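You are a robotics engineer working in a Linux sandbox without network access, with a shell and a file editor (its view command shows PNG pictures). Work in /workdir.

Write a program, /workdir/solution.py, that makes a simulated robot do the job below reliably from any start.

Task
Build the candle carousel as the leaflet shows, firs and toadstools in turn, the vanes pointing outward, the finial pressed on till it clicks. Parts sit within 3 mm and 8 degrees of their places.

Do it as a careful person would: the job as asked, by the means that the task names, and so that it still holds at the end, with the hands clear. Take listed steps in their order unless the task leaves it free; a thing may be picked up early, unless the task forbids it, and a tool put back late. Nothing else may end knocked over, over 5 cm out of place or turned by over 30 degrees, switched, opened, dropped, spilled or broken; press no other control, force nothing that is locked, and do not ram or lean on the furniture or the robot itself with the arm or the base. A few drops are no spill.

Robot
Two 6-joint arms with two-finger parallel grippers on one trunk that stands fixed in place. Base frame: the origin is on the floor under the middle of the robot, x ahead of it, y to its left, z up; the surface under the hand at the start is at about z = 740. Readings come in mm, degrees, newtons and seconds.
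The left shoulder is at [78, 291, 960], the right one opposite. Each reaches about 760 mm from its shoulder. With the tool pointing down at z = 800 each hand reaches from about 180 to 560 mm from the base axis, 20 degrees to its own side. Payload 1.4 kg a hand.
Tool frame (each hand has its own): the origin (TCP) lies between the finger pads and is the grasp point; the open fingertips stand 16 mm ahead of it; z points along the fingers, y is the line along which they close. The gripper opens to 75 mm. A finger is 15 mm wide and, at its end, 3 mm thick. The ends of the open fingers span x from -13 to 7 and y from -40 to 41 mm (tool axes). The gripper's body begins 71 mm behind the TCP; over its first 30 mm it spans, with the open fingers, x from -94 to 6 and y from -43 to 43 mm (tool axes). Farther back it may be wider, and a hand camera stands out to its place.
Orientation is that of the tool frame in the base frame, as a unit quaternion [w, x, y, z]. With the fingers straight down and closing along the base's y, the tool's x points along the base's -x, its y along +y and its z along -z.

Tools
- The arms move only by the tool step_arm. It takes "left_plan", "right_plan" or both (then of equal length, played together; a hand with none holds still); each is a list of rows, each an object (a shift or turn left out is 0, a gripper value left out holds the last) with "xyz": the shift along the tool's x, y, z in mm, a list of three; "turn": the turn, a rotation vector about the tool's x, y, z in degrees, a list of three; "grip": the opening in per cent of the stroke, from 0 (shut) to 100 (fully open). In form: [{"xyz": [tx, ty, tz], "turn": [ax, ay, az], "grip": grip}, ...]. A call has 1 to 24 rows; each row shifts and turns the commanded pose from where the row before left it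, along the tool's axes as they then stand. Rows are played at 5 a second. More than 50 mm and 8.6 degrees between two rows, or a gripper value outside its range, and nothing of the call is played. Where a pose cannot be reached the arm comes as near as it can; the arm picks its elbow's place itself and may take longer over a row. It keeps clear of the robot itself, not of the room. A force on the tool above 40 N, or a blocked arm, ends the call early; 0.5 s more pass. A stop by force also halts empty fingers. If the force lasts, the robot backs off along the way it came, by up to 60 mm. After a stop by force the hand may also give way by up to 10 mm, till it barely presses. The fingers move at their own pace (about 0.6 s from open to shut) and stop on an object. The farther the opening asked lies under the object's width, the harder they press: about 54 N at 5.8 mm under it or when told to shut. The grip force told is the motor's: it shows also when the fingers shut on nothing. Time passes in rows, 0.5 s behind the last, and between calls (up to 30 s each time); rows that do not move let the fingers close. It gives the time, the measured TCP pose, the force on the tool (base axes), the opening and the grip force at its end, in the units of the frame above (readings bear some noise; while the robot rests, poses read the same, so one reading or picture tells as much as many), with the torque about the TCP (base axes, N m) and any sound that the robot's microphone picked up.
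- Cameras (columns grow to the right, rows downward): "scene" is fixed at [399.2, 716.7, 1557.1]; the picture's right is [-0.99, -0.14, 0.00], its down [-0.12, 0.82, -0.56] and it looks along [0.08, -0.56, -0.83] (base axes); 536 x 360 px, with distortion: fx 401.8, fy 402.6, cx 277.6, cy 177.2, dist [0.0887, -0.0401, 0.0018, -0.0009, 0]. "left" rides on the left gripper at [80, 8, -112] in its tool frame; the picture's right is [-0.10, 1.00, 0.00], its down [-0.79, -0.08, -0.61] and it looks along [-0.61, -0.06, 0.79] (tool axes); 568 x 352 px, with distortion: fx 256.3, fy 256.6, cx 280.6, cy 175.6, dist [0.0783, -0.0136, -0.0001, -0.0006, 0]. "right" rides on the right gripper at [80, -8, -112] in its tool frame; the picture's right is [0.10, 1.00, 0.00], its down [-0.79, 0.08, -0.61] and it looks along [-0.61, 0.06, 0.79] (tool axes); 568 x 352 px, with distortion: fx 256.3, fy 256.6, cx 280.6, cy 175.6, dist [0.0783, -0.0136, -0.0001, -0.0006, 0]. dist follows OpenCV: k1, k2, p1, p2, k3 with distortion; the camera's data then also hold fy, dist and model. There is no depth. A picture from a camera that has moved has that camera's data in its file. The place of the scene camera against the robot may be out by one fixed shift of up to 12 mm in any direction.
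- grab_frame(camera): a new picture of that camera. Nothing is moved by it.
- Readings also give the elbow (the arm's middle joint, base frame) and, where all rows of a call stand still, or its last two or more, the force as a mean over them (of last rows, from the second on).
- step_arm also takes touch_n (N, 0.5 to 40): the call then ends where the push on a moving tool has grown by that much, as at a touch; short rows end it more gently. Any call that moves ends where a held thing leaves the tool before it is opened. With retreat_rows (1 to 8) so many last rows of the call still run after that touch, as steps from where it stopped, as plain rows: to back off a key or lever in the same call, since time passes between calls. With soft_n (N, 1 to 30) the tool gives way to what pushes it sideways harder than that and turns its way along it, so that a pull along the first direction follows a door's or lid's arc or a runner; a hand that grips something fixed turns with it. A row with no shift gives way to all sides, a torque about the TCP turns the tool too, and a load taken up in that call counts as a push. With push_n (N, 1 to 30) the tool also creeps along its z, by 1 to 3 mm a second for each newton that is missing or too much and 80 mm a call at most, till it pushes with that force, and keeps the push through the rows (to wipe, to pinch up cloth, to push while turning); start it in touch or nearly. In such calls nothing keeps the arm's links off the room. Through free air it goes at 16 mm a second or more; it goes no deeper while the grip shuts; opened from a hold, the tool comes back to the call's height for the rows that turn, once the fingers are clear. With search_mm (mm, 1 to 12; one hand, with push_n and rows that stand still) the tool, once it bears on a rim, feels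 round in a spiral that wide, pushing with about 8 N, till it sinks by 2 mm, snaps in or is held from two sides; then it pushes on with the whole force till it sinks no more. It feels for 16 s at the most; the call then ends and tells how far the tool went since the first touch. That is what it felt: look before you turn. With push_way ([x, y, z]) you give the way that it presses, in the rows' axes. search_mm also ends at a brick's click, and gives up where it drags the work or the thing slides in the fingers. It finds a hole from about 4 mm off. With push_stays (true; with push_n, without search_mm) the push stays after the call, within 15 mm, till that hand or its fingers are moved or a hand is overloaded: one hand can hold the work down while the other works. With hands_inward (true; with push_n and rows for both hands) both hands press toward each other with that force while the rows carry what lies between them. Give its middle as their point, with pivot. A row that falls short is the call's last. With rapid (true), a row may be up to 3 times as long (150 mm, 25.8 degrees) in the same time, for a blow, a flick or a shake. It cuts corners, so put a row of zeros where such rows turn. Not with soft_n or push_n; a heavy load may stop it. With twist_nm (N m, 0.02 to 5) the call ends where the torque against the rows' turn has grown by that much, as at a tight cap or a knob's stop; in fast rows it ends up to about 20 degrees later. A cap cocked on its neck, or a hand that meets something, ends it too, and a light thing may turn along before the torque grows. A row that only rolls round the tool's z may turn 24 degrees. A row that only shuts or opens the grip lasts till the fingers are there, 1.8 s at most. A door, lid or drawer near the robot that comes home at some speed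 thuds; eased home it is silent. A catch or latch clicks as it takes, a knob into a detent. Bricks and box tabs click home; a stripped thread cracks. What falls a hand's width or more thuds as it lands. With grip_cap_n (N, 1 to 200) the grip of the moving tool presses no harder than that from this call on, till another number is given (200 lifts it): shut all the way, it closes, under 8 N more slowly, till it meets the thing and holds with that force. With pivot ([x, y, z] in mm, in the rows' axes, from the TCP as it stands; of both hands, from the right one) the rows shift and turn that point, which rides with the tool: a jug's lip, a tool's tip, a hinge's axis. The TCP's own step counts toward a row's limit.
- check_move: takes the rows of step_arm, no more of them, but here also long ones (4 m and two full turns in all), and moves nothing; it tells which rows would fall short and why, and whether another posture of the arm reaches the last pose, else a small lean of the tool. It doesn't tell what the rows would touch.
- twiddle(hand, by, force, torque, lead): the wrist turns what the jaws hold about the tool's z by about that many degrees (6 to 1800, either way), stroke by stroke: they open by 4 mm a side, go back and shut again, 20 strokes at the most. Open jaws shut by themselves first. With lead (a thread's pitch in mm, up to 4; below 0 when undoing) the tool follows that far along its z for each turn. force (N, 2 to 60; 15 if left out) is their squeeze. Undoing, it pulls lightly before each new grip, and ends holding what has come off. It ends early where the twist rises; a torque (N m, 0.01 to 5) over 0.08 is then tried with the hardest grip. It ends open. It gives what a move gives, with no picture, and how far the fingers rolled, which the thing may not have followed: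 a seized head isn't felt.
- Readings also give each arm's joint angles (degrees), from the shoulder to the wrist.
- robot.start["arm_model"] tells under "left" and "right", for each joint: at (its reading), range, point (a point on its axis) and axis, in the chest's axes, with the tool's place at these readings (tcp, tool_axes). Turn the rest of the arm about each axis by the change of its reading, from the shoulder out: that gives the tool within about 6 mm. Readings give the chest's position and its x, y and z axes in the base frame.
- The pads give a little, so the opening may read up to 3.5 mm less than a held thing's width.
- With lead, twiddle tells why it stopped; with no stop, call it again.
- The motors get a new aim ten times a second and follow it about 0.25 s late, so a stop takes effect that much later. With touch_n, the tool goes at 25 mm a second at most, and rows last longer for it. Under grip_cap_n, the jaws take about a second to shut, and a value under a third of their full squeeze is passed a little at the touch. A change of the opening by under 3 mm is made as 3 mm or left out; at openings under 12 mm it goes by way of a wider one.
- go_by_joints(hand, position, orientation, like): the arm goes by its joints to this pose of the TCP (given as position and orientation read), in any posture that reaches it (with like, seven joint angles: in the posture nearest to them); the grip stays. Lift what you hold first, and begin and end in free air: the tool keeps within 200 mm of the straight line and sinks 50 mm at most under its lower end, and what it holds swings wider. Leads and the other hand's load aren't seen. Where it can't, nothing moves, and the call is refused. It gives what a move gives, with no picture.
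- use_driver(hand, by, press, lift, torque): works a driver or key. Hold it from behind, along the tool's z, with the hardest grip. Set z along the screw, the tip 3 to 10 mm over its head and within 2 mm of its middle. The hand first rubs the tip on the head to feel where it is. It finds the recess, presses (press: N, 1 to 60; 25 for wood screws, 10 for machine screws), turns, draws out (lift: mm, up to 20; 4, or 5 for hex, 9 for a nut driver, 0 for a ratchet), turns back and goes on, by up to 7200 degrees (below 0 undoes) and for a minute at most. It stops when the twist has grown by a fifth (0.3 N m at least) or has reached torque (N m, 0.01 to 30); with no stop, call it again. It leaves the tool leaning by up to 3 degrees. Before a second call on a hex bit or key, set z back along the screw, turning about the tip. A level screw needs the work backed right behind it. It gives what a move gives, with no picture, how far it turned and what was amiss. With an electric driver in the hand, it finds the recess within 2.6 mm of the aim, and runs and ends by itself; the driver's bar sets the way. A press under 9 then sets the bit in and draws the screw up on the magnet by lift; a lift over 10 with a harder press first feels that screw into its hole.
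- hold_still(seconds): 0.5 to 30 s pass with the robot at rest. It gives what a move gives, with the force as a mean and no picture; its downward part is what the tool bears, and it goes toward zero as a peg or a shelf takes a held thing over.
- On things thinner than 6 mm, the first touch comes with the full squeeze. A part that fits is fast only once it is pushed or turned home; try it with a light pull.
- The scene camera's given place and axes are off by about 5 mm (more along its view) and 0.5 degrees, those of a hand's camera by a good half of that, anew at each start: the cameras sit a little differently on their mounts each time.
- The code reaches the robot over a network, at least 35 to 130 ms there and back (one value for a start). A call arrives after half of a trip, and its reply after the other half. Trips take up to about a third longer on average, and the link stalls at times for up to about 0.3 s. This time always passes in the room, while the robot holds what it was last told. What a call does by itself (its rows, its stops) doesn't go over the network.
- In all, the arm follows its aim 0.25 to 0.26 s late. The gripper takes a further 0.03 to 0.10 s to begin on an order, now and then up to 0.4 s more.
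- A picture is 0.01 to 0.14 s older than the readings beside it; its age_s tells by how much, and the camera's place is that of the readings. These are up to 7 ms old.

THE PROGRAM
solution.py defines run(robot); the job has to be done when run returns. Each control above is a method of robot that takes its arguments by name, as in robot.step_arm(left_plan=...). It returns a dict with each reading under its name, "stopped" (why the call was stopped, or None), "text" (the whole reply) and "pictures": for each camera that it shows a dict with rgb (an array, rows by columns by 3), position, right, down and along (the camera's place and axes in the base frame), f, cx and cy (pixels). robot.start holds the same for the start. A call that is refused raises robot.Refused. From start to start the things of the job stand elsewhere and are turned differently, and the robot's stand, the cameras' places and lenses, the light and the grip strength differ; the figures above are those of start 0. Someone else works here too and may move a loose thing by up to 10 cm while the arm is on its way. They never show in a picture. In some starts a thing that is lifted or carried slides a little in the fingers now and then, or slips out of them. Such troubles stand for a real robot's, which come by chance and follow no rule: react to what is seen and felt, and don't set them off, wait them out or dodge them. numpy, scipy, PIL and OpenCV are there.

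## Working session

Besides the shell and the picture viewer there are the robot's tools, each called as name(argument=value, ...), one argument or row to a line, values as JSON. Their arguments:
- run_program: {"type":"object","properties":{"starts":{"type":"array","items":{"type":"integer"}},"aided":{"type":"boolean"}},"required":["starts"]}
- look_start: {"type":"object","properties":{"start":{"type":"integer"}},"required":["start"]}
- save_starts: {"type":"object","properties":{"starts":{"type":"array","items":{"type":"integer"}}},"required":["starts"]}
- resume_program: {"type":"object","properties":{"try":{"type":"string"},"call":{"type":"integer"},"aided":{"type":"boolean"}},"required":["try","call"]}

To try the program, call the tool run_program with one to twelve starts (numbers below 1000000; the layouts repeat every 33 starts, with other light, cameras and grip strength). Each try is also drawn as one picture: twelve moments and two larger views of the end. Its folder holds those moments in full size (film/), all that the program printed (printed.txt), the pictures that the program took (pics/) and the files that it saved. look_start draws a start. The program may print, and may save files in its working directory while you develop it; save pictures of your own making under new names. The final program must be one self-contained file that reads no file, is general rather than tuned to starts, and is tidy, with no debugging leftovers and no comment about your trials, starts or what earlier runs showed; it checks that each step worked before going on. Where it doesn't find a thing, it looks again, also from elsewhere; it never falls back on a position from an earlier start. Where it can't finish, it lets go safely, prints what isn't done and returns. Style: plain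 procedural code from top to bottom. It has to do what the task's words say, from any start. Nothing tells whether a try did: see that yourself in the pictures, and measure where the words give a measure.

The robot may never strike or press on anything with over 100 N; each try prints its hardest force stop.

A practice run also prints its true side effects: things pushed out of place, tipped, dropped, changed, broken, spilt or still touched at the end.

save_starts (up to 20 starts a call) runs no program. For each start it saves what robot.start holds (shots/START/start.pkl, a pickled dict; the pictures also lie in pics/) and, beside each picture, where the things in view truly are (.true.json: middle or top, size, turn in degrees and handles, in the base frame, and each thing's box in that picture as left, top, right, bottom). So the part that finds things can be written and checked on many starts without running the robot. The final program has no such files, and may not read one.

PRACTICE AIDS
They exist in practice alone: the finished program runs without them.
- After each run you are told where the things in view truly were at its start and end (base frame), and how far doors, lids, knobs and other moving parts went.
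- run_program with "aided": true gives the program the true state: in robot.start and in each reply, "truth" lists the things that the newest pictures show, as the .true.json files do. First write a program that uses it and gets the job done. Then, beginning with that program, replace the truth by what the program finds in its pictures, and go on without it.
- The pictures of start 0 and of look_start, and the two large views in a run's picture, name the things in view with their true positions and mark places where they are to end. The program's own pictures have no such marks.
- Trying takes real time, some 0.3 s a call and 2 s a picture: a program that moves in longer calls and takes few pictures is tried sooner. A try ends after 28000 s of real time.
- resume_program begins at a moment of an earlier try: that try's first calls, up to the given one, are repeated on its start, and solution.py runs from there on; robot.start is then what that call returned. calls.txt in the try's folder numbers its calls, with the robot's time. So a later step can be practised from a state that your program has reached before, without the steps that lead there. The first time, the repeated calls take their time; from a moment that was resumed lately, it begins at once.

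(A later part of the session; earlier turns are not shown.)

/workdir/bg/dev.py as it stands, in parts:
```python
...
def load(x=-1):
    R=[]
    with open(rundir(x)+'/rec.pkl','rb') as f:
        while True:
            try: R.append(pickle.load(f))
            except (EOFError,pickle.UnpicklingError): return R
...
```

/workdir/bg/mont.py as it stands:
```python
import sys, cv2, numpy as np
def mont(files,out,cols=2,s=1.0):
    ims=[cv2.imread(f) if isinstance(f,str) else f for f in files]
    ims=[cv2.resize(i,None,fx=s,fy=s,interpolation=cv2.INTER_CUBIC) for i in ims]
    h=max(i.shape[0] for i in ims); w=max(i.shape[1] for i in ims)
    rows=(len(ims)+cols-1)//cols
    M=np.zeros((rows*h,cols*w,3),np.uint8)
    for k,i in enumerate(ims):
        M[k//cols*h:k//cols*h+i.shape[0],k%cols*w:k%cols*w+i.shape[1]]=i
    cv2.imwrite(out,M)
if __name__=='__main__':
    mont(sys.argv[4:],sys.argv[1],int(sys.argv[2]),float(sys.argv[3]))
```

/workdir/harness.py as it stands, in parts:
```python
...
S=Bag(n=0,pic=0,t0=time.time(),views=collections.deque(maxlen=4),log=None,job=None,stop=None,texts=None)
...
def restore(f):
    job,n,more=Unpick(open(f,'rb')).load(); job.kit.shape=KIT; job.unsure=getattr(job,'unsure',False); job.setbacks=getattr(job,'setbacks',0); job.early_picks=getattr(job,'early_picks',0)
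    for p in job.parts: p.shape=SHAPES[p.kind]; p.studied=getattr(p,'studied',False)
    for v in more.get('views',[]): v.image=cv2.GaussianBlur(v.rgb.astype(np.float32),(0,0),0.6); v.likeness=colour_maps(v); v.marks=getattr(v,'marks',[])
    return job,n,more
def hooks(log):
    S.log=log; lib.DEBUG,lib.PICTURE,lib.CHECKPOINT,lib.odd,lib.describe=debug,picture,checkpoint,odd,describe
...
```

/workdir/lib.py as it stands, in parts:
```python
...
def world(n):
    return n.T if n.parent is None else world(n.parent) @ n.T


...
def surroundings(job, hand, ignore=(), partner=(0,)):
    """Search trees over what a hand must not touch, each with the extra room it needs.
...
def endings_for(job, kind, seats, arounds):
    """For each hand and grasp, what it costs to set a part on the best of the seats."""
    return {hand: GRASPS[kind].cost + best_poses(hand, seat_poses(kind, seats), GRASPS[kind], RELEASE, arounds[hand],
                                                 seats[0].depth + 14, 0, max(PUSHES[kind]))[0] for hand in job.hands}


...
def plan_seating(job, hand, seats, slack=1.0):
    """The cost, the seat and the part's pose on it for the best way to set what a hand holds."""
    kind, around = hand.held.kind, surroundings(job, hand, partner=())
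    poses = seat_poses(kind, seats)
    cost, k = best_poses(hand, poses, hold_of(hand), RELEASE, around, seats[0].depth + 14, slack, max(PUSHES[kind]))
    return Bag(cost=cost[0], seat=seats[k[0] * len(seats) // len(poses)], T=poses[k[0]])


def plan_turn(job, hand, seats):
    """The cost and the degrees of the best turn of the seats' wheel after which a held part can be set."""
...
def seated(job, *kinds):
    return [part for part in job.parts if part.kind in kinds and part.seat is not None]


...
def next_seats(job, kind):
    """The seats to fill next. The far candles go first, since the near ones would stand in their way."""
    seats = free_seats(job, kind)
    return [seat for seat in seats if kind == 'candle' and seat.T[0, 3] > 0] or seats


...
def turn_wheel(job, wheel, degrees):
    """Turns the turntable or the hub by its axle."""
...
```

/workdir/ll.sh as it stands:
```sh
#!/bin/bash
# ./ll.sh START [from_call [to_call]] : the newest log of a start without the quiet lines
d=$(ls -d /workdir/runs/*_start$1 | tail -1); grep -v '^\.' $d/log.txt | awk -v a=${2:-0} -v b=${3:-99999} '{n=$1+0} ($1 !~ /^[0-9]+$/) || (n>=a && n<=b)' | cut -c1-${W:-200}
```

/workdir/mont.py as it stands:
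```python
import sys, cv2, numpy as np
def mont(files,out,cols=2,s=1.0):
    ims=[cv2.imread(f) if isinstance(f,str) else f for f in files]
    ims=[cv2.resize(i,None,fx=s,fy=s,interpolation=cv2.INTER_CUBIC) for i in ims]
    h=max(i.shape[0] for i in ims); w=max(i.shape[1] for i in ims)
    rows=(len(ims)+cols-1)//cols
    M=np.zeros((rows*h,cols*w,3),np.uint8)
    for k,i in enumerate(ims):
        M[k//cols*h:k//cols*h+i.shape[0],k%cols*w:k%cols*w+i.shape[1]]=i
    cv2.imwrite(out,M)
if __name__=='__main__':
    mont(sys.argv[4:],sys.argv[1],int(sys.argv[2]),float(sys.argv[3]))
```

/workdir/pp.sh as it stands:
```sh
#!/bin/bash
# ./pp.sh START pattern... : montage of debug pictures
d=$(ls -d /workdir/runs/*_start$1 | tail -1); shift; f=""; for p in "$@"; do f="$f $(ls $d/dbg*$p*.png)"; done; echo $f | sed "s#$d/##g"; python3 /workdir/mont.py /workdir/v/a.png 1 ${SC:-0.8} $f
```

View /workdir/v/a.png

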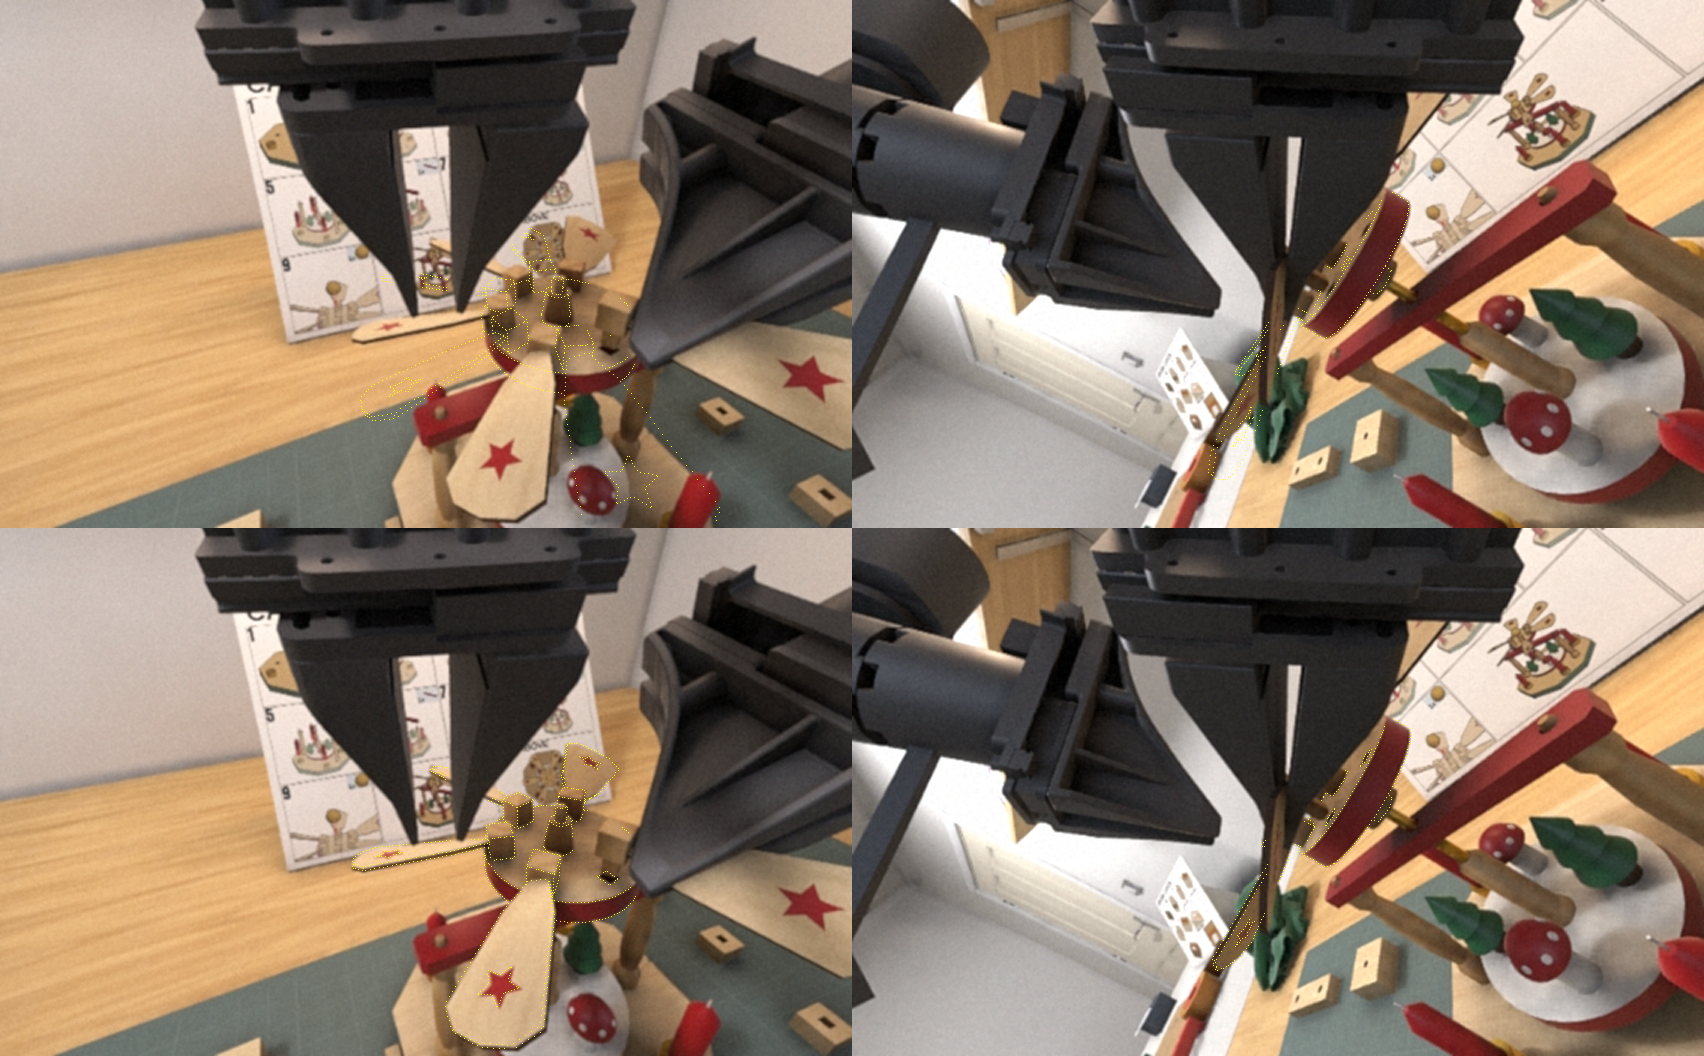

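```bash
cd /workdir; cat > t.py <<'E'
from harness import *
hooks(sys.stdout)
job,n,_=restore('runs/030_start172/ck1066.pkl'); S.job=job
hub=seated(job,'hub')[0]; h=job.hands[0]
t=plan_turn(job,h,next_seats(job,'vane')); print(t)
def stop(*a): raise Done
lib.rest=stop
for drop in (0,1):
    if drop: job.parts.remove(h.held)
    try: turn_wheel(job,hub,np.clip(t.degrees,-60,60))
    except Setback as e: print(e)
    except Done: print('ok')
E
export OMP_NUM_THREADS=1 OPENBLAS_NUM_THREADS=1; python3 t.py; for s in 168 190 177; do echo == $s; grep -v '^\.' runs/030_start$s/log.txt | grep -E "SETBACK|fetch early| lay |gap " | cut -c1-150; done; grep -E "fetch early| lay " runs/030_*/log.txt | cut -c1-170
```

```text
<lib.Bag object at 0x7fb0028e3b30>
there is no way to turn the hub
 0 turn hub -30 right 3 [-7.7 -4.4 36.6] 80.00000000000001
ok
== 168
 56 fetch early left 4 at[-7.66 0. 28.93] w11.6 tilt50 [104. -147. 2.]
 68 lay vane 0 [-161.8 152.7 11.8] 74 22.0
 728 SETBACK the hub is not in the left hand
 956 gap 10.8 5.9
 958 SETBACK the fingers did not close well on the vane
 976 gap 10.6 5.9
 978 SETBACK the fingers did not close well on the vane
 1103 gap 10.8 5.9
 1105 SETBACK the fingers did not close well on the vane
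 1125 gap 11.0 5.9
 1127 SETBACK the fingers did not close well on the vane
 1145 gap 10.6 5.9
 1147 SETBACK the fingers did not close well on the vane
== 190
 219 SETBACK the right camera cannot see the place of the fir
 1000 gap 0.0 13.360266585808258
 1002 SETBACK the fingers did not close well on the vane
 1063 lay vane 0 [-159.5 218. 10.4] 33 0.0
 1068 SETBACK the vane cannot be set from this grasp
 1132 lay vane 0 [-152.1 311. 11.2] 36 0.0
 1138 SETBACK the vane cannot be set from this grasp
== 177
 274 SETBACK the left hand does not get round the toadstool
 290 SETBACK the left hand does not get round the toadstool
 757 gap 0.0 11.8
 759 SETBACK the fingers did not close well on the hub
 838 SETBACK the hub does not go home
 1281 SETBACK the left hand does not get round the vane
runs/030_start168/log.txt: 56 fetch early left 4 at[-7.66 0. 28.93] w11.6 tilt50 [104. -147. 2.]
runs/030_start168/log.txt: 68 lay vane 0 [-161.8 152.7 11.8] 74 22.0
runs/030_start172/log.txt: 1091 lay vane 0 [-169.7 -326.2 19.5] 62 0.0
runs/030_start173/log.txt: 56 fetch early left 12 at[-7.66 0. 28.93] w11.6 tilt50 [108. -143. 2.]
runs/030_start173/log.txt: 68 lay vane 0 [-164.3 -391.5 8.2] 63 0.0
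runs/030_start181/log.txt: 1567 lay finial 0 [-171.2 319.3 13.6] 43 0.0
runs/030_start190/log.txt: 1063 lay vane 0 [-159.5 218. 10.4] 33 0.0
runs/030_start190/log.txt: 1132 lay vane 0 [-152.1 311. 11.2] 36 0.0
```

```bash
cd /workdir; W=190 ./ll.sh 168 690 790 | grep -v -E " look | route " ; echo; W=190 ./ll.sh 168 935 1215 | grep -E "fetch|reached|gap|SETBACK|before|deliver|left vane"
```

```text
 696 line_up [4.2 0.9 0.3] [1.4 0. -1.2] [0.6 0.1 0.2] [-1.7 -0.9 -3.6] [1.2 0.2 1.9] [-1.4 0.4 -1. ] [1.5 0.3 2.8]
 699 entry [1.7 0.4 -5.9] [-0.1 -0.4 1.2]
 703 pushed 3 [-0.2 -0.2 0.4 0.1 -0.1 -0. ] [-2.3 -0.6 2.8] False [-8. 39. -14. 66. -2. -96.]
 708 left beam 0.86 340 [0.7 0.1 -0.2 -0. 0.1 -0.1] []
 708 -- 1113s cpu253 419MB 12 seated
 708 fetch hub left 0 0.0 14 at[2.36 1.98 42.46] w11.8 tilt20 [-173. -177. 24.] 0 34
 714 before hub 0.8 381 True [-0.4 0.3 0.2 -0.3 -0.2 -0. ]
 723 reached hub 0.7 [0.5 0.9 0.2]
 725 STOP left stopped in row 12 (left hand): the held thing left the tool; the commanded pose is now the measured one ['stopped in row 12 (left hand): the held thing left the tool; the comm
 728 lift 35 [6.8 4.5 25.9] [-0.6 1.2 -0.9]
 728 hold hub [(0.07)] 309 0.0 10 [-0.5 0.5 -0.2 -1.9 -4. 1.7]
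 728 SETBACK the hub is not in the left hand
 728 -- 1133s cpu256 419MB 12 seated
 738 -- 1142s cpu258 419MB 12 seated
 738 fetch hub left 0 1.0 20 at[-5.97 -3.45 39.79] w11.8 tilt50 [-169. -173. 24.] 0 26
 742 before hub 0.82 323 True [-0. 0.1 0.2 -0.4 -0.2 0.1]
 748 reached hub 0.9 [-1.1 -1.3 0.5]
 751 hold hub [(0.71)] 308 11.0 0 [-0.4 -0.4 -0. -1.3 -0.1 1.3]
 751 -- 1158s cpu261 419MB 12 seated
 752 hold hub [(0.7)] 307 11.0 0 [0. -0. 0. -0. -0. -0.]
 752 deliver hub left 0.5 0.5 None
 756 hold hub [(0.7), (0.64)] 508 10.8 0 [-0.1 0.1 0.4 0.3 0.2 -0.3]
 756 spin turntable 0.0 [0.29 0.37 0.37 0.37] 0.37
 756 hold hub [(0.7), (0.65)] 507 10.8 0 [-0. 0. 0.1 0. -0. 0. ]
 774 line_up [-2. 1.5 1.2] [-0.4 1.8 -0.6] [0.3 -1.2 -0.9] [-1.5 -1.5 0.3] [-0.1 -2.2 0.4] [0.7 -0.4 0.5]
 777 entry [4. -1.7 -0.8] [0.3 -0.1 0.9]
 780 entry [7. -2.5 -0.6] [0.2 0.4 2.1]
 783 spin turntable 0.0 [0.31 0.37 0.37 0.38] 0.37

 945 left vane 0.7 282 [-0.4 0.1 0.2 1.8 1. -0.3] [([2.26, -1.62, 138.3 , 4. , 2.32, -41.1 ])]
 945 fetch vane right 7 36.0 411 at[0. 0. -4.] w5.9 tilt180 [-81. -440. 1.] 155 34
 949 before vane 0.7 197 True [-0. 0.5 -0.7 -0.5 0.4 0.6]
 955 reached vane 0.9 [1. -0.2 1.1]
 956 gap 10.8 5.9
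 958 SETBACK the fingers did not close well on the vane
 966 fetch vane right 7 36.0 414 at[5. 0. -2.66] w5.9 tilt150 [-82. -440. 2.] 156 34
 969 before vane 0.77 206 True [0.2 -0.1 -0.3 0.7 -0. 0.3]
 975 reached vane 0.9 [0.3 0.3 1.4]
 976 gap 10.6 5.9
 978 SETBACK the fingers did not close well on the vane
 986 fetch vane left 7 37.0 367 at[64.5 -10.19 15.36] w2.0 tilt112 [-82. -340. 10.] 73 18
 991 before vane 0.58 113 True [-0. 0.1 0. 1.7 0.4 0.9]
 997 reached vane 0.9 [0.7 0.3 -1.8]
 1005 deliver vane left inf inf (39, 'at[30. 7.24 23.56] w2.0 tilt65')
 1024 reached vane 0.7 [-1.3 -0.5 1.1]
 1038 deliver vane right 1.8 1.8 None
 1090 left vane 0.7 356 [0.4 -0.2 0.6 -0.3 -3. 0.2] [([1.36, -1.33, 137.59, 2.55, -0.35, -30.17])]
 1090 fetch vane right 8 37.0 432 at[0. 5. -2.66] w5.9 tilt150 [-82. -440. 1.] 155 22
 1096 before vane 0.68 225 True [-0. 0. -0.1 -0.5 -0.2 -0. ]
 1102 reached vane 0.9 [0.6 -0.1 1.2]
 1103 gap 10.8 5.9
 1105 SETBACK the fingers did not close well on the vane
 1114 fetch vane right 8 37.0 474 at[0. 5. -2.66] w5.9 tilt150 [-84. -440. 1.] 155 26
 1118 before vane 0.69 199 True [0.2 0.3 -0.3 -1.2 -0.2 0.5]
 1124 reached vane 0.9 [0.5 0.3 1.3]
 1125 gap 11.0 5.9
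 1127 SETBACK the fingers did not close well on the vane
 1135 fetch vane right 9 36.0 415 at[6.43 0. -1.66] w5.9 tilt140 [-85. -441. 2.] 156 34
 1138 before vane 0.79 209 True [-0.2 -0.3 -0.2 1. -0.3 0.2]
 1144 reached vane 0.9 [-0.7 0.6 1.1]
 1145 gap 10.6 5.9
 1147 SETBACK the fingers did not close well on the vane
 1155 fetch vane right 8 38.0 429 at[0. 0. -4.] w5.9 tilt180 [-85. -440. 1.] 156 18
 1158 before vane 0.68 191 True [0.1 -0. 0. 0. 0.3 0.1]
 1167 reached vane 0.7 [-1.5 -1.2 -0.3]
 1171 deliver vane right inf inf (38, 'at[35.14 5.55 22.76] w2.0 tilt71')
 1185 reached vane 0.9 [-0.1 -1.2 1. ]
 1200 deliver vane left 2.6 2.6 None
```

```bash
cd /workdir; ls runs/030_start168/dbg07[0-4]*; SC=0.8 ./pp.sh 168 '07[0-2]*'
```

```text
runs/030_start168/dbg0708_left.png
runs/030_start168/dbg0728_lost.png
dbg0708_left.png dbg0728_lost.png
```

View /workdir/v/a.png

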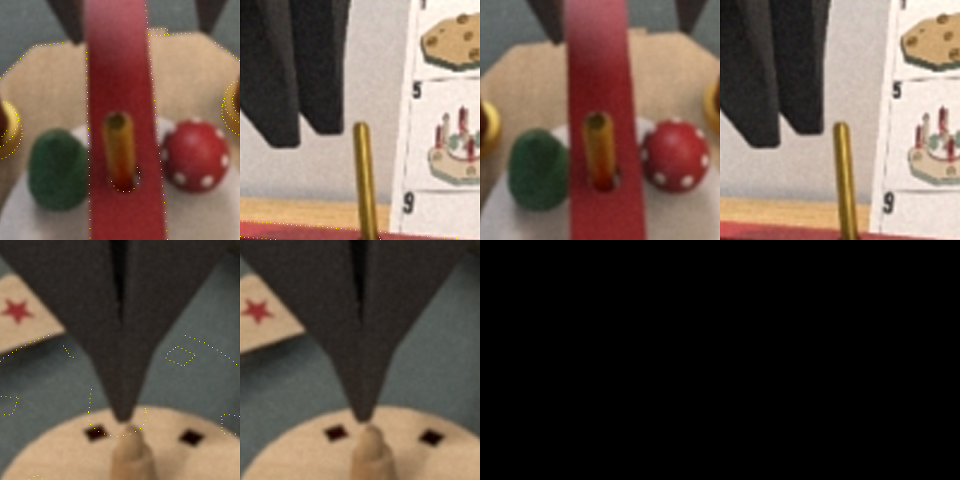

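```bash
cd /workdir; W=190 ./ll.sh 190 975 1260 | grep -E "fetch|reached|gap|SETBACK|before|deliver|left vane|lay|find_held|swap"; echo; W=190 ./ll.sh 177 740 860 | grep -E "fetch|reached|gap|SETBACK|before|deliver|left |lay|find_held|swap|entry|pushed|line_up|review"
```

```text
 987 left vane 0.73 258 [0.2 -0.1 0.6 -1.7 0.7 0.9] [([0.69, 0.35, 137.93, -2.89, -0.12, 81.09])]
 987 fetch vane right 34 42.0 None at[0.93 11. 10.4 ] w13.360266585808258 tilt72 [141. -168. 4.] 112 34
 993 before vane 0.43 245 True [-1.2 0.4 -0.4 3.2 2.5 1.5]
 999 reached vane 0.9 [-1. -0.8 0.8]
 1000 gap 0.0 13.360266585808258
 1002 SETBACK the fingers did not close well on the vane
 1010 fetch vane right 8 55.0 232 at[34.1 -10.2 15.35] w2.0 tilt114 [129. -175. 1.] 80 14
 1014 before vane 0.41 136 True [-0.4 0.5 0.2 0.2 1.9 0.7]
 1020 reached vane 0.9 [1.2 -2.2 0.2]
 1029 find_held [(0.54), (0.49), (0.48), (0.49), (0.51), (0.51), (0.48)] 0.57 2 [0. -0.5 -0.2 1.2 -0.1 0.3]
 1029 deliver vane right inf inf (54, 'at[-3.42 0. 31.9 ] w11.6 tilt20')
 1040 find_held [(0.49), (0.49), (0.43), (0.45), (0.43)] 0.59 1 [1. 1.1 0.1 2.3 -0.4 -0.3]
 1052 reached vane 0.6 [0. -0.6 -1.7]
 1055 swap 16.9 11.6 10.9
 1063 deliver vane left inf inf None
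 1063 lay vane 0 [-159.5 218. 10.4] 33 0.0
 1068 SETBACK the vane cannot be set from this grasp
 1076 fetch vane right 7 51.0 299 at[58. -11.76 14.61] w2.0 tilt115 [-160. 228. 10.] 72 18
 1081 before vane 0.81 130 True [-0.1 -0.5 -0.7 0.7 0. -0.3]
 1087 reached vane 0.9 [0.2 1.6 -1.3]
 1096 find_held [(0.6), (0.55), (0.55), (0.55)] 0.63 0 [0. 0. -0. 0.1 0. 0. ]
 1096 deliver vane right inf inf (43, 'at[-3.42 0. 31.9 ] w11.6 tilt20')
 1122 reached vane 0 [-0.9 -0.4 -0.7]
 1125 swap 41.3 11.6 10.9
 1132 deliver vane left inf inf None
 1132 lay vane 0 [-152.1 311. 11.2] 36 0.0
 1138 SETBACK the vane cannot be set from this grasp
 1146 fetch vane left 11 42.0 226 at[27.92 -10.69 15.12] w2.0 tilt115 [-161. 316. 10.] 72 14
 1151 before vane 0.72 127 True [0.2 0. -0.1 0.3 1.1 0.2]
 1160 reached vane 0.7 [0.6 -1.6 -0.1]
 1169 find_held [(0.64), (0.56), (0.48), (0.57), (0.58), (0.58), (0.57)] 0.7 1 [0. -0.3 0.1 1.7 0.1 0.7]
 1169 deliver vane left inf inf (42, 'at[59.26 -3.2 26.95] w36.0 tilt32')
 1184 find_held [(0.63), (0.57), (0.57), (0.58), (0.58), (0.58)] 0.68 3 [0.8 1.2 -0.1 1.1 -0.2 -0.6]
 1188 reached vane 0.7 [1.1 -1. 1.3]
 1191 swap 15.0 36.0 34.7
 1198 deliver vane right 1.7 1.7 None
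 1225 left vane 0.69 412 [0.1 0.1 0.4 2.5 -1.3 0.2] [([0.36, -0.5 , 137.51, 0.35, 0.4 , 80.25])]
 1236 fetch finial right 3 1.0 42 at[-3.83 -3.21 18.26] w24 tilt30 [-146. -350. 11.] 0 34
 1240 before finial 0.85 56 True [0.4 0.1 -0.4 0. 0. -0. ]
 1246 reached finial 0.9 [-0.3 -1.3 -0.2]
 1256 deliver finial right 0.8 0.8 None

 741 before hub 0.78 295 True [-0.3 -0.1 -0.3 0.2 0.1 0. ]
 756 reached hub 0 [-1.5 3.2 -3.4]
 757 gap 0.0 11.8
 759 SETBACK the fingers did not close well on the hub
 769 fetch hub left 1 0.0 16 at[-3.45 2.89 41.79] w11.8 tilt30 [-233. -188. 17.] 26 14
 774 before hub 0.79 343 True [-0.1 -0.1 0.2 -0.5 0.3 -0.2]
 786 reached hub 0.6 [-1.1 1.4 -0.4]
 790 deliver hub left 8.7 8.7 None
 826 line_up [-0.8 2.3 -2.6] [-0.9 0.5 -2.8] [-2. 0.1 -2.4] [-7. 6.2 -7.4] [-7.3 5.5 -12.3] [-6.6 4.9 -9.6] [2.3 0.1 -6.5]
 829 entry [2.6 -0.2 -4.4] [2.7 -1.1 1.1]
 833 pushed 3 [4.5 -1.7 14.3 -12.7 -21.1 1.7] [0.5 -1. 3.1] False [-31. 51. -50. 59. -1. 3.]
 838 SETBACK the hub does not go home
 847 review 4 can 0.87/112 can 0.89/74 can 0.89/89 can 0.92/64 pil 0.76/198 pil 0.68/217 toa 0.82/84 toa 0.79/161 fir 0.72/217 fir 0.72/124 tur 0.75/653 bea 0.90/737
 848 deliver hub left inf inf (43, 'at[-21.04 17.42 18. ] w12.0 tilt90')
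```

```bash
cd /workdir; W=190 ./ll.sh 190 1050 1064;  W=190 ./ll.sh 190 1120 1133; cat > t.py <<'E'
from harness import *
hooks(sys.stdout)
for ck in sorted(glob.glob('runs/030_start190/ck1[01]*.pkl')):
    job,n,_=restore(ck); S.job=job
    for h in job.hands:
        if h.held and n<1140:
            seats=next_seats(job,'vane'); g=inv(h.held.T)
            print(n,h.name,'hold',g[:3,3],g[:3,2],g[:3,1],h.width,[round(np.degrees(np.arctan2(*world(s)[1::-1,3]))) for s in seats],[round(plan_seating(job,h,seats,s).cost,1) for s in (1,2,3)])
            t=plan_turn(job,h,seats); print('  turn',t.cost,t.degrees)
            ar={x:surroundings(job,x,[h.held],partner=()) for x in job.hands}
            e=endings_for(job,'vane',seats,ar); print('  endings',[(x.name,np.sort(e[x])[:4],np.isfinite(e[x]).sum()) for x in job.hands])
E
python3 t.py
```

```text
 1052 hold vane [(0.49), (0.51)] 212 1.1 2 [-0.1 -1.3 0.9 -2.2 0.3 0.8]
 1052 reached vane 0.6 [0. -0.6 -1.7]
 1055 swap 16.9 11.6 10.9
 1060 hold vane [(0.56), (0.78)] 215 10.9 1 [-0.1 -0.2 1.2 -1.6 -0.8 0.8]
 1062 -- 1479s cpu273 488MB 18 seated
 1063 hold vane [(0.56)] 81 10.9 1 [0. -0.2 0. -0.3 -0.3 -0.1]
 1063 deliver vane left inf inf None
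 1063 lay vane 0 [-159.5 218. 10.4] 33 0.0
 1121 look left [((0.0), 0), ((0.0), 0)] [0. 0. 0. 0. 0. 0.]
 1122 look right [((0.0), 0), ((0.0), 0)] [0. 0. 0. 0. 0. 0.]
 1122 hold vane [(0.69), (0.62)] 299 1.1 1 [-0. 0.1 0.2 0.4 0.2 -0. ]
 1122 reached vane 0 [-0.9 -0.4 -0.7]
 1123 look left [((0.0), 0), ((0.0), 0)] [0. 0. 0. 0. 0. 0.]
 1124 look right [((0.0), 0), ((0.0), 0)] [0. 0. 0. 0. 0. 0.]
 1125 swap 41.3 11.6 10.9
 1129 look left [((0.0), 0), ((0.0), 0)] [0. 0. 0. 0. 0. 0.]
 1130 look right [((0.0), 0), ((0.0), 0)] [0. 0. 0. 0. 0. 0.]
 1130 hold vane [(0.65), (0.53)] 237 10.9 1 [0.1 -0. -0.2 0. 0. 0. ]
 1131 -- 1593s cpu301 488MB 18 seated
 1132 look left [((0.0), 0), ((0.0), 0)] [0. 0. 0. 0. 0. 0.]
 1132 hold vane [(0.68)] 76 10.9 1 [-0.5 0. 0.9 0.2 -0.2 -0.2]
 1132 deliver vane left inf inf None
 1132 lay vane 0 [-152.1 311. 11.2] 36 0.0
1023 right hold [34.98 -9.83 15.79] [-0.35  0.84  0.41] [-0.    0.44 -0.9 ] 2.0 [-37] [np.float64(inf), np.float64(inf), np.float64(inf)]
  turn inf -135
  endings [('left', array([ 9.5 , 10.74, 28.64,   inf]), np.int64(3)), ('right', array([ 9.41,  9.71, 10.01, 10.91]), np.int64(14))]
1062 left hold [-2.15  0.04 31.7 ] [ 0.34  0.   -0.94] [-0.01  1.   -0.  ] 11.6 [-37] [np.float64(inf), np.float64(30.2), np.float64(29.4)]
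  turn inf -135
  endings [('left', array([ 9.5 , 10.74, 28.85,   inf]), np.int64(3)), ('right', array([ 9.38,  9.67,  9.97, 10.88]), np.int64(14))]
1090 right hold [ 58.12 -12.79  13.98] [0.01 0.9  0.43] [-0.   -0.43  0.9 ] 2.0 [-37] [np.float64(inf), np.float64(inf), np.float64(inf)]
  turn inf -135
  endings [('left', array([ 9.5 , 10.74, 28.85,   inf]), np.int64(3)), ('right', array([ 9.39,  9.67,  9.96, 10.89]), np.int64(14))]
1131 left hold [-2.73  0.03 32.17] [ 0.35 -0.   -0.94] [-0.    1.   -0.01] 11.6 [-37] [np.float64(22.3), np.float64(21.1), np.float64(20.5)]
  turn 49.087766399462794 30
  endings [('left', array([ 9.5 , 10.74, 28.84,   inf]), np.int64(3)), ('right', array([ 9.38,  9.67,  9.97, 10.88]), np.int64(14))]
```

```bash
cd /workdir; W=200 ./ll.sh 194 0 9999 | tail -42 | grep -v " look "; python3 - <<'E'
import json
t=json.load(open('/workdir/shots/0/pics/000_scene.true.json'))
print(t.keys()); print(t['things'][0]); print([x['name'] for x in t['things']])
E
grep -h "left vane\|left finial\|left beam" runs/030_start194/log.txt | cut -c1-160
```

```text
 1231 reached finial 0.9 [-0.5 -1.7 -0.6]
 1234 hold finial [(0.72)] 44 21.8 0 [-0.1 0.1 -0.1 -0.3 0.2 0.1]
 1234 -- 1732s cpu318 496MB 19 seated
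 1235 hold finial [(0.71)] 45 21.8 0 [-0. -0. 0. -0.3 0. 0.2]
 1236 hole 2.08 5.0 59.0 29.0
 1236 deliver finial right inf inf (35, 'at[0.87 4.92 18.26] w24 tilt30')
 1243 hold finial [(0.63), (0.62)] 89 21.8 0 [0.5 -0.1 -1.2 0.1 1.1 -0.2]
 1247 hold finial [(0.55), (0.61)] 88 21.8 0 [-0.1 0.1 -0.1 -0.1 0.4 -0.1]
 1251 hold finial [(0.62), (0.58)] 72 21.8 0 [0.2 -0.2 -0.5 0.4 -0.2 -0.1]
 1251 reached finial 0.9 [1.5 -1.6 -0. ]
 1254 swap 1.9 24 22.7
 1259 hold finial [(0.67), (0.72)] 80 22.7 1 [-0.1 0.1 0.4 -0.2 -0.4 0.1]
 1260 -- 1779s cpu328 496MB 19 seated
 1261 hold finial [(0.61)] 38 22.7 1 [-0.3 0.1 0.3 -0.1 -0.1 -0. ]
 1262 hole 1.52 87.0 30.0 143.0
 1266 hold finial [(0.58), (0.68)] 94 22.7 1 [-1.8 -0.2 2.1 -0.2 1. 0.3]
 1266 hole 2.26 5.0 4.0 82.0
 1266 deliver finial left 1.7 1.7 None
 1272 hold finial [(0.8), (0.57)] 58 22.7 1 [1.8 0.1 -2.2 -0.1 0.4 -0. ]
 1272 hold finial [(0.81), (0.62)] 58 22.7 1 [0.2 0. -0.2 -0. -0.2 -0. ]
 1287 line_up [-7.5 3.1 0.4] [1.3 0.8 -0.3] [-1.4 -2.1 -0.7] [-0.1 0.7 -3.2]
 1290 entry [-0.5 0.3 -6.5] [2.5 -2.8 0.7]
 1294 pushed 6 [-0.4 0.4 1.8 0.4 0.8 -0. ] [-2.3 1.6 -1.5] False [-40. 40. -28. 46. 10. -13.]
 1297 pushed 12 [-0.2 0.6 1.9 0.2 -0.6 0.1] [-2.4 1.8 -1.6] False [-40. 40. -28. 46. 10. -13.]
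 1298 text ['heard: snap']
 1298 clicked 16
 1303 spin hub -4.5 [0.51 0.51 0.52 0.54] 0.49
 1303 left finial 0.79 80 [0.2 0. 0.2 -0. 0.2 -0.1] [([-1.4 , 1.81, 138.56, -4.7 , 0.31, 128.06])]
 1303 -- 1867s cpu335 496MB 20 seated
 1322 review 8 can 0.87/135 can 0.82/83 can 0.84/163 can 0.82/219 pil 0.65/322 pil 0.75/312 toa 0.74/124 toa 0.70/263 fir 0.68/351 fir 0.61/146 fin 0.71/208 van 0.61/573 van 0.63/1091 van 0.69/480 van
 1325 END 1892s
dict_keys(['time_s', 'things'])
{'name': 'spindle turntable', 'centre': [552.0, 271.0, 824.0], 'size': [96.0, 96.0, 150.0], 'yaw': 109.0, 'tilt': 0, 'foot_top_z': [749.0, 899.0], 'box': [214, 168, 257, 220]}
['spindle turntable', 'fir figure', 'toadstool figure', 'fir figure', 'toadstool figure', 'turned pillar', 'turned pillar', 'top beam', 'small candle', 'small candle', 'small candle', 'small candle', 'fan hub', 'fan vane', 'fan vane', 'fan vane']
 686 left beam 0.85 378 [1.1 0.7 -0. 0. 0. 0.3] []
 775 left vane 0.61 309 [0.2 0.4 0.3 0.8 -2.5 0. ] [([1.86, -0.7 , 137.59, 2.98, -1.97, 120.92])]
 817 left vane 0.66 327 [0.1 -0.1 0.6 -1.8 -1.6 0.2] [([1.91, -2.09, 137.42, 1.72, -4.07, 121.08])]
 857 left vane 0.66 361 [0. -0.2 0.7 -2.6 1. 0.1] [([0.78, -0.95, 137.85, -0.97, -3.53, 120.49])]
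 908 left vane 0.63 341 [-0.2 0.5 0.4 2.9 -1.1 0.1] [([0.58, -3.37, 136.51, 4.02, -2.34, 120.4 ])]
 996 left vane 0.64 366 [-0.3 0. 0.3 2.2 1.8 0.5] [([1.36, -0.03, 138.11, 2.39, 1.02, 128.49])]
 1217 left vane 0.65 258 [0.1 -0.2 0.3 -0.5 3.2 0.9] [([0.57, 0.29, 137.81, -1.57, 0.66, 130.79])]
 1303 left finial 0.79 80 [0.2 0. 0.2 -0. 0.2 -0.1] [([-1.4 , 1.81, 138.56, -4.7 , 0.31, 128.06])]
```

```bash
cd /workdir; cat src/b_models.py | sed -n 1,125p
```

```text
# ---------------------------------------------------------------- the kit, its parts and the grippers

TABLE_Z = -9.0
MAT_X, MAT_Y = (-213.3, 115.6), (-399.6, 399.6)
BASE_TOP = 17.7
CUPS = ring(76.15, 4, 0, 45)
PILLAR_HOLES = [at(0, -68), at(0, 68)]
FIGURE_RACK = [at(-63.3, y) for y in (184, 238, 292, 346)]
VANE_BLOCKS = [at(x, y) for x in (-63.3, 2.7, 68.7) for y in (-165.2, -285.2)]
CANDLE_RACK = [at(-163.3, y) for y in (-75, -25, 25, 75)]
PILLAR_RACK = [at(36.7, y, 1) for y in (297, 353)]
SPINDLE_BLOCK = at(36.7, 200)


def kit_shape():
    cup = [lathe([(10.35, BASE_TOP), (10.35, 29.7)], GOLD), hole(13.9, 29.7, GOLD)]
    vane_block = [prism(rectangle(20, 20), 0, 14), patch(rectangle(6.1, 6.1), 14, DARK, WOOD)]
    return shape(
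        prism(ring(95.3 / np.cos(np.pi / 8), 8, 0, 22.5), 0, BASE_TOP, WOOD, ANY),
        lathe([(7.8, BASE_TOP), (7.8, 29.6)], GOLD), hole(5.4, 29.6, GOLD),
        *[placed(p, frame(place)) for p in cup for place in CUPS],
        *[placed(hole(7.6, BASE_TOP), T) for T in PILLAR_HOLES],
        *[placed(prism(rectangle(10, 50), 0, 5), spin(a) @ at(101, 0)) for a in (0, 90, 180, 270)],
        placed(prism(rectangle(24.2, 210), 0, 10), at(-63.3, 265)), *[placed(hole(6.1, 10), T) for T in FIGURE_RACK],
        placed(prism(rectangle(40, 40), 0, 20), SPINDLE_BLOCK), placed(hole(6.3, 20), SPINDLE_BLOCK),
        placed(prism(rectangle(28, 200), 0, 10), at(-163.3, 0)), placed(lathe([(2.5, 0), (2.5, 12)], WOOD), at(-153.3, -190)),
        placed(prism(rectangle(26.2, 90), 0, 14), at(36.7, 325)),
        *[placed(p, T) for p in vane_block for T in VANE_BLOCKS],
        flat=[prism(block(MAT_X, MAT_Y, 0)[[0, 2, 3, 1]], TABLE_Z, 0, MAT, ANY, step=4)])


def turntable_shape():
    profile = [(1.3, 0), (2.87, 2), (2.87, 26), (48, 26), (48, 33.8), (8.8, 33.8), (6.9, 40),
               (6.9, 80.2), (4.4, 85), (2.87, 85), (2.87, 148), (1.3, 150)]
    return shape(lathe(profile, [GOLD] * 3 + [RED, RED, WHITE] + [WOOD] * 4 + [GOLD] * 3),
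                 *[placed(hole(5.6, 33.8, WHITE), frame(place)) for place in ring(33, 4)])


def fir_shape():
    profile = [(2, 0), (2.66, 1), (2.66, 7.5), (5.8, 7.5), (5.8, 18.1), (12.2, 18.1), (6.9, 30.2), (10.2, 30.2),
               (5, 41.2), (7.7, 41.2), (0.4, 54.4)]
    return shape(lathe(profile, [ANY] * 5 + [GREEN] * 7))


def toadstool_shape():
    profile = [(2, 0), (2.66, 1), (2.66, 7.4), (7, 7.4), (6.9, 27.5), (12.4, 27.5), (12.4, 30.2), (11.4, 32),
               (9.3, 36), (5.3, 38.8), (0.5, 40)]
    return shape(lathe(profile, [ANY] * 3 + [WHITE] * 2 + [RED] * 7))


def pillar_shape():
    return shape(lathe([(2.5, 0), (3.4, 1), (3.4, 13), (8.5, 13), (8.5, 24.6), (5.6, 31), (7.3, 45), (7.55, 60),
                        (7.3, 77), (5.5, 92), (7.95, 98.2), (7.95, 107.7), (2.88, 107.7), (2.88, 118.8),
                        (2.2, 119.8)], WOOD))


def candle_shape():
    return shape(lathe([(5.9, 0), (6.9, 1.5), (6.9, 56), (1.1, 64)], RED))


def beam_shape():
    half = np.array([(78, -9), (81, -6), (81, 6), (78, 9)])
    holes = [placed(hole(diameter, z, RED, facing), at(x, 0))
             for x, diameter in ((-68, 6.25), (0, 7.2), (68, 6.25)) for z, facing in ((9, 1), (0, -1))]
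    return shape(prism(np.r_[half, -half], 0, 9, RED, RED), *holes)


def hub_shape():
    profile = [(7, 0), (7, 12), (37, 12), (37, 24), (7, 24), (5, 40), (2.6, 40), (2.6, 47), (1.9, 48)]
    socket = patch(rectangle(6.16, 6.16), 24, DARK, WOOD)
    return shape(lathe(profile, [WOOD, WOOD, RED, RED] + [WOOD] * 6),
                 *[placed(socket, spin(a) @ at(28, 0)) for a in range(0, 360, 60)])


BLADE = at(0, 0, 20.15) @ spin(25.2, X)


def vane_shape():
    half = np.array([(5.8, -4.4), (24.1, -11.1), (66, -18), (73.1, -11)])
    blade = prism(np.r_[half, [(75, 0)], half[::-1] * (1, -1)], -0.95, 0.95, WOOD, ANY)
    star = ring(8, 10, 0, 90) * np.tile([1, 0.47], 5)[:, None] + 56 * X
    peg = loft([np.c_[rectangle(side, side), [z] * 4] for side, z in ((3.9, 2), (5.9, 3.3), (5.9, 13.4))], WOOD, 1)
    prints = [patch(star, 0.95 * facing, RED, WOOD, facing) for facing in (1, -1)]
    return shape(peg, prism(rectangle(11.5, 11.5), 13.4, 27, step=1), *[placed(p, BLADE) for p in (blade, *prints)])


BALL = 9.6


def finial_shape():
    a = np.linspace(-np.arcsin(BALL / 11.7), 1.48, 16)
    return shape(lathe(11.7 * np.c_[np.cos(a), np.sin(a) - np.sin(a[0])], GOLD), hole(5.7, 0, GOLD, -1))


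def finger_shape(side):
    """One finger in the tool's frame with the gripper shut."""
    sections = [[(far, side * inner, z), (7.8, side * inner, z), (7.8, side * outer, z),
                 (far, side * (inner + 2.5), z)][::side]
                for z, far, inner, outer in ((-55.5, -78.8, 1.9, 24.3), (-36, -51.3, 2.7, 16.5),
                                             (-12.9, -29.4, 0.7, 6.8), (13.6, -4.6, -0.45, 2.15))]
    return shape(loft(sections, DARK), piece(solids=[block((-97, 8), (0, side * 28), (-72, -55))]))


def palm_shape(body):
    """The gripper's body, the wrist and the camera on its stalk, in the tool's frame."""
    wrist = np.r_[ring(36, 8, -200), ring(36, 8, -100)] - 44 * X
    camera = [block((-20, 80), (-16, 16), (-136, -116)), block((72, 104), (-24, 24), (-138, -106))]
    return shape(piece(solids=[*body.solids, wrist, *camera]))


KIT = kit_shape()
SHAPES = dict(turntable=turntable_shape(), fir=fir_shape(), toadstool=toadstool_shape(), pillar=pillar_shape(),
              candle=candle_shape(), beam=beam_shape(), hub=hub_shape(), vane=vane_shape(), finial=finial_shape())
COUNTS = dict(turntable=1, fir=2, toadstool=2, pillar=2, candle=4, beam=1, hub=1, vane=6, finial=1)
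FINGERS = {side: finger_shape(side) for side in (-1, 1)}
BODY = shape(piece(solids=[block((-97, 8), (-52, 52), (-101, -65))]))
PALM = palm_shape(BODY)
STAND = shape(piece(solids=[block((-90, 163), (-420, 420), (800, 858))]))
```

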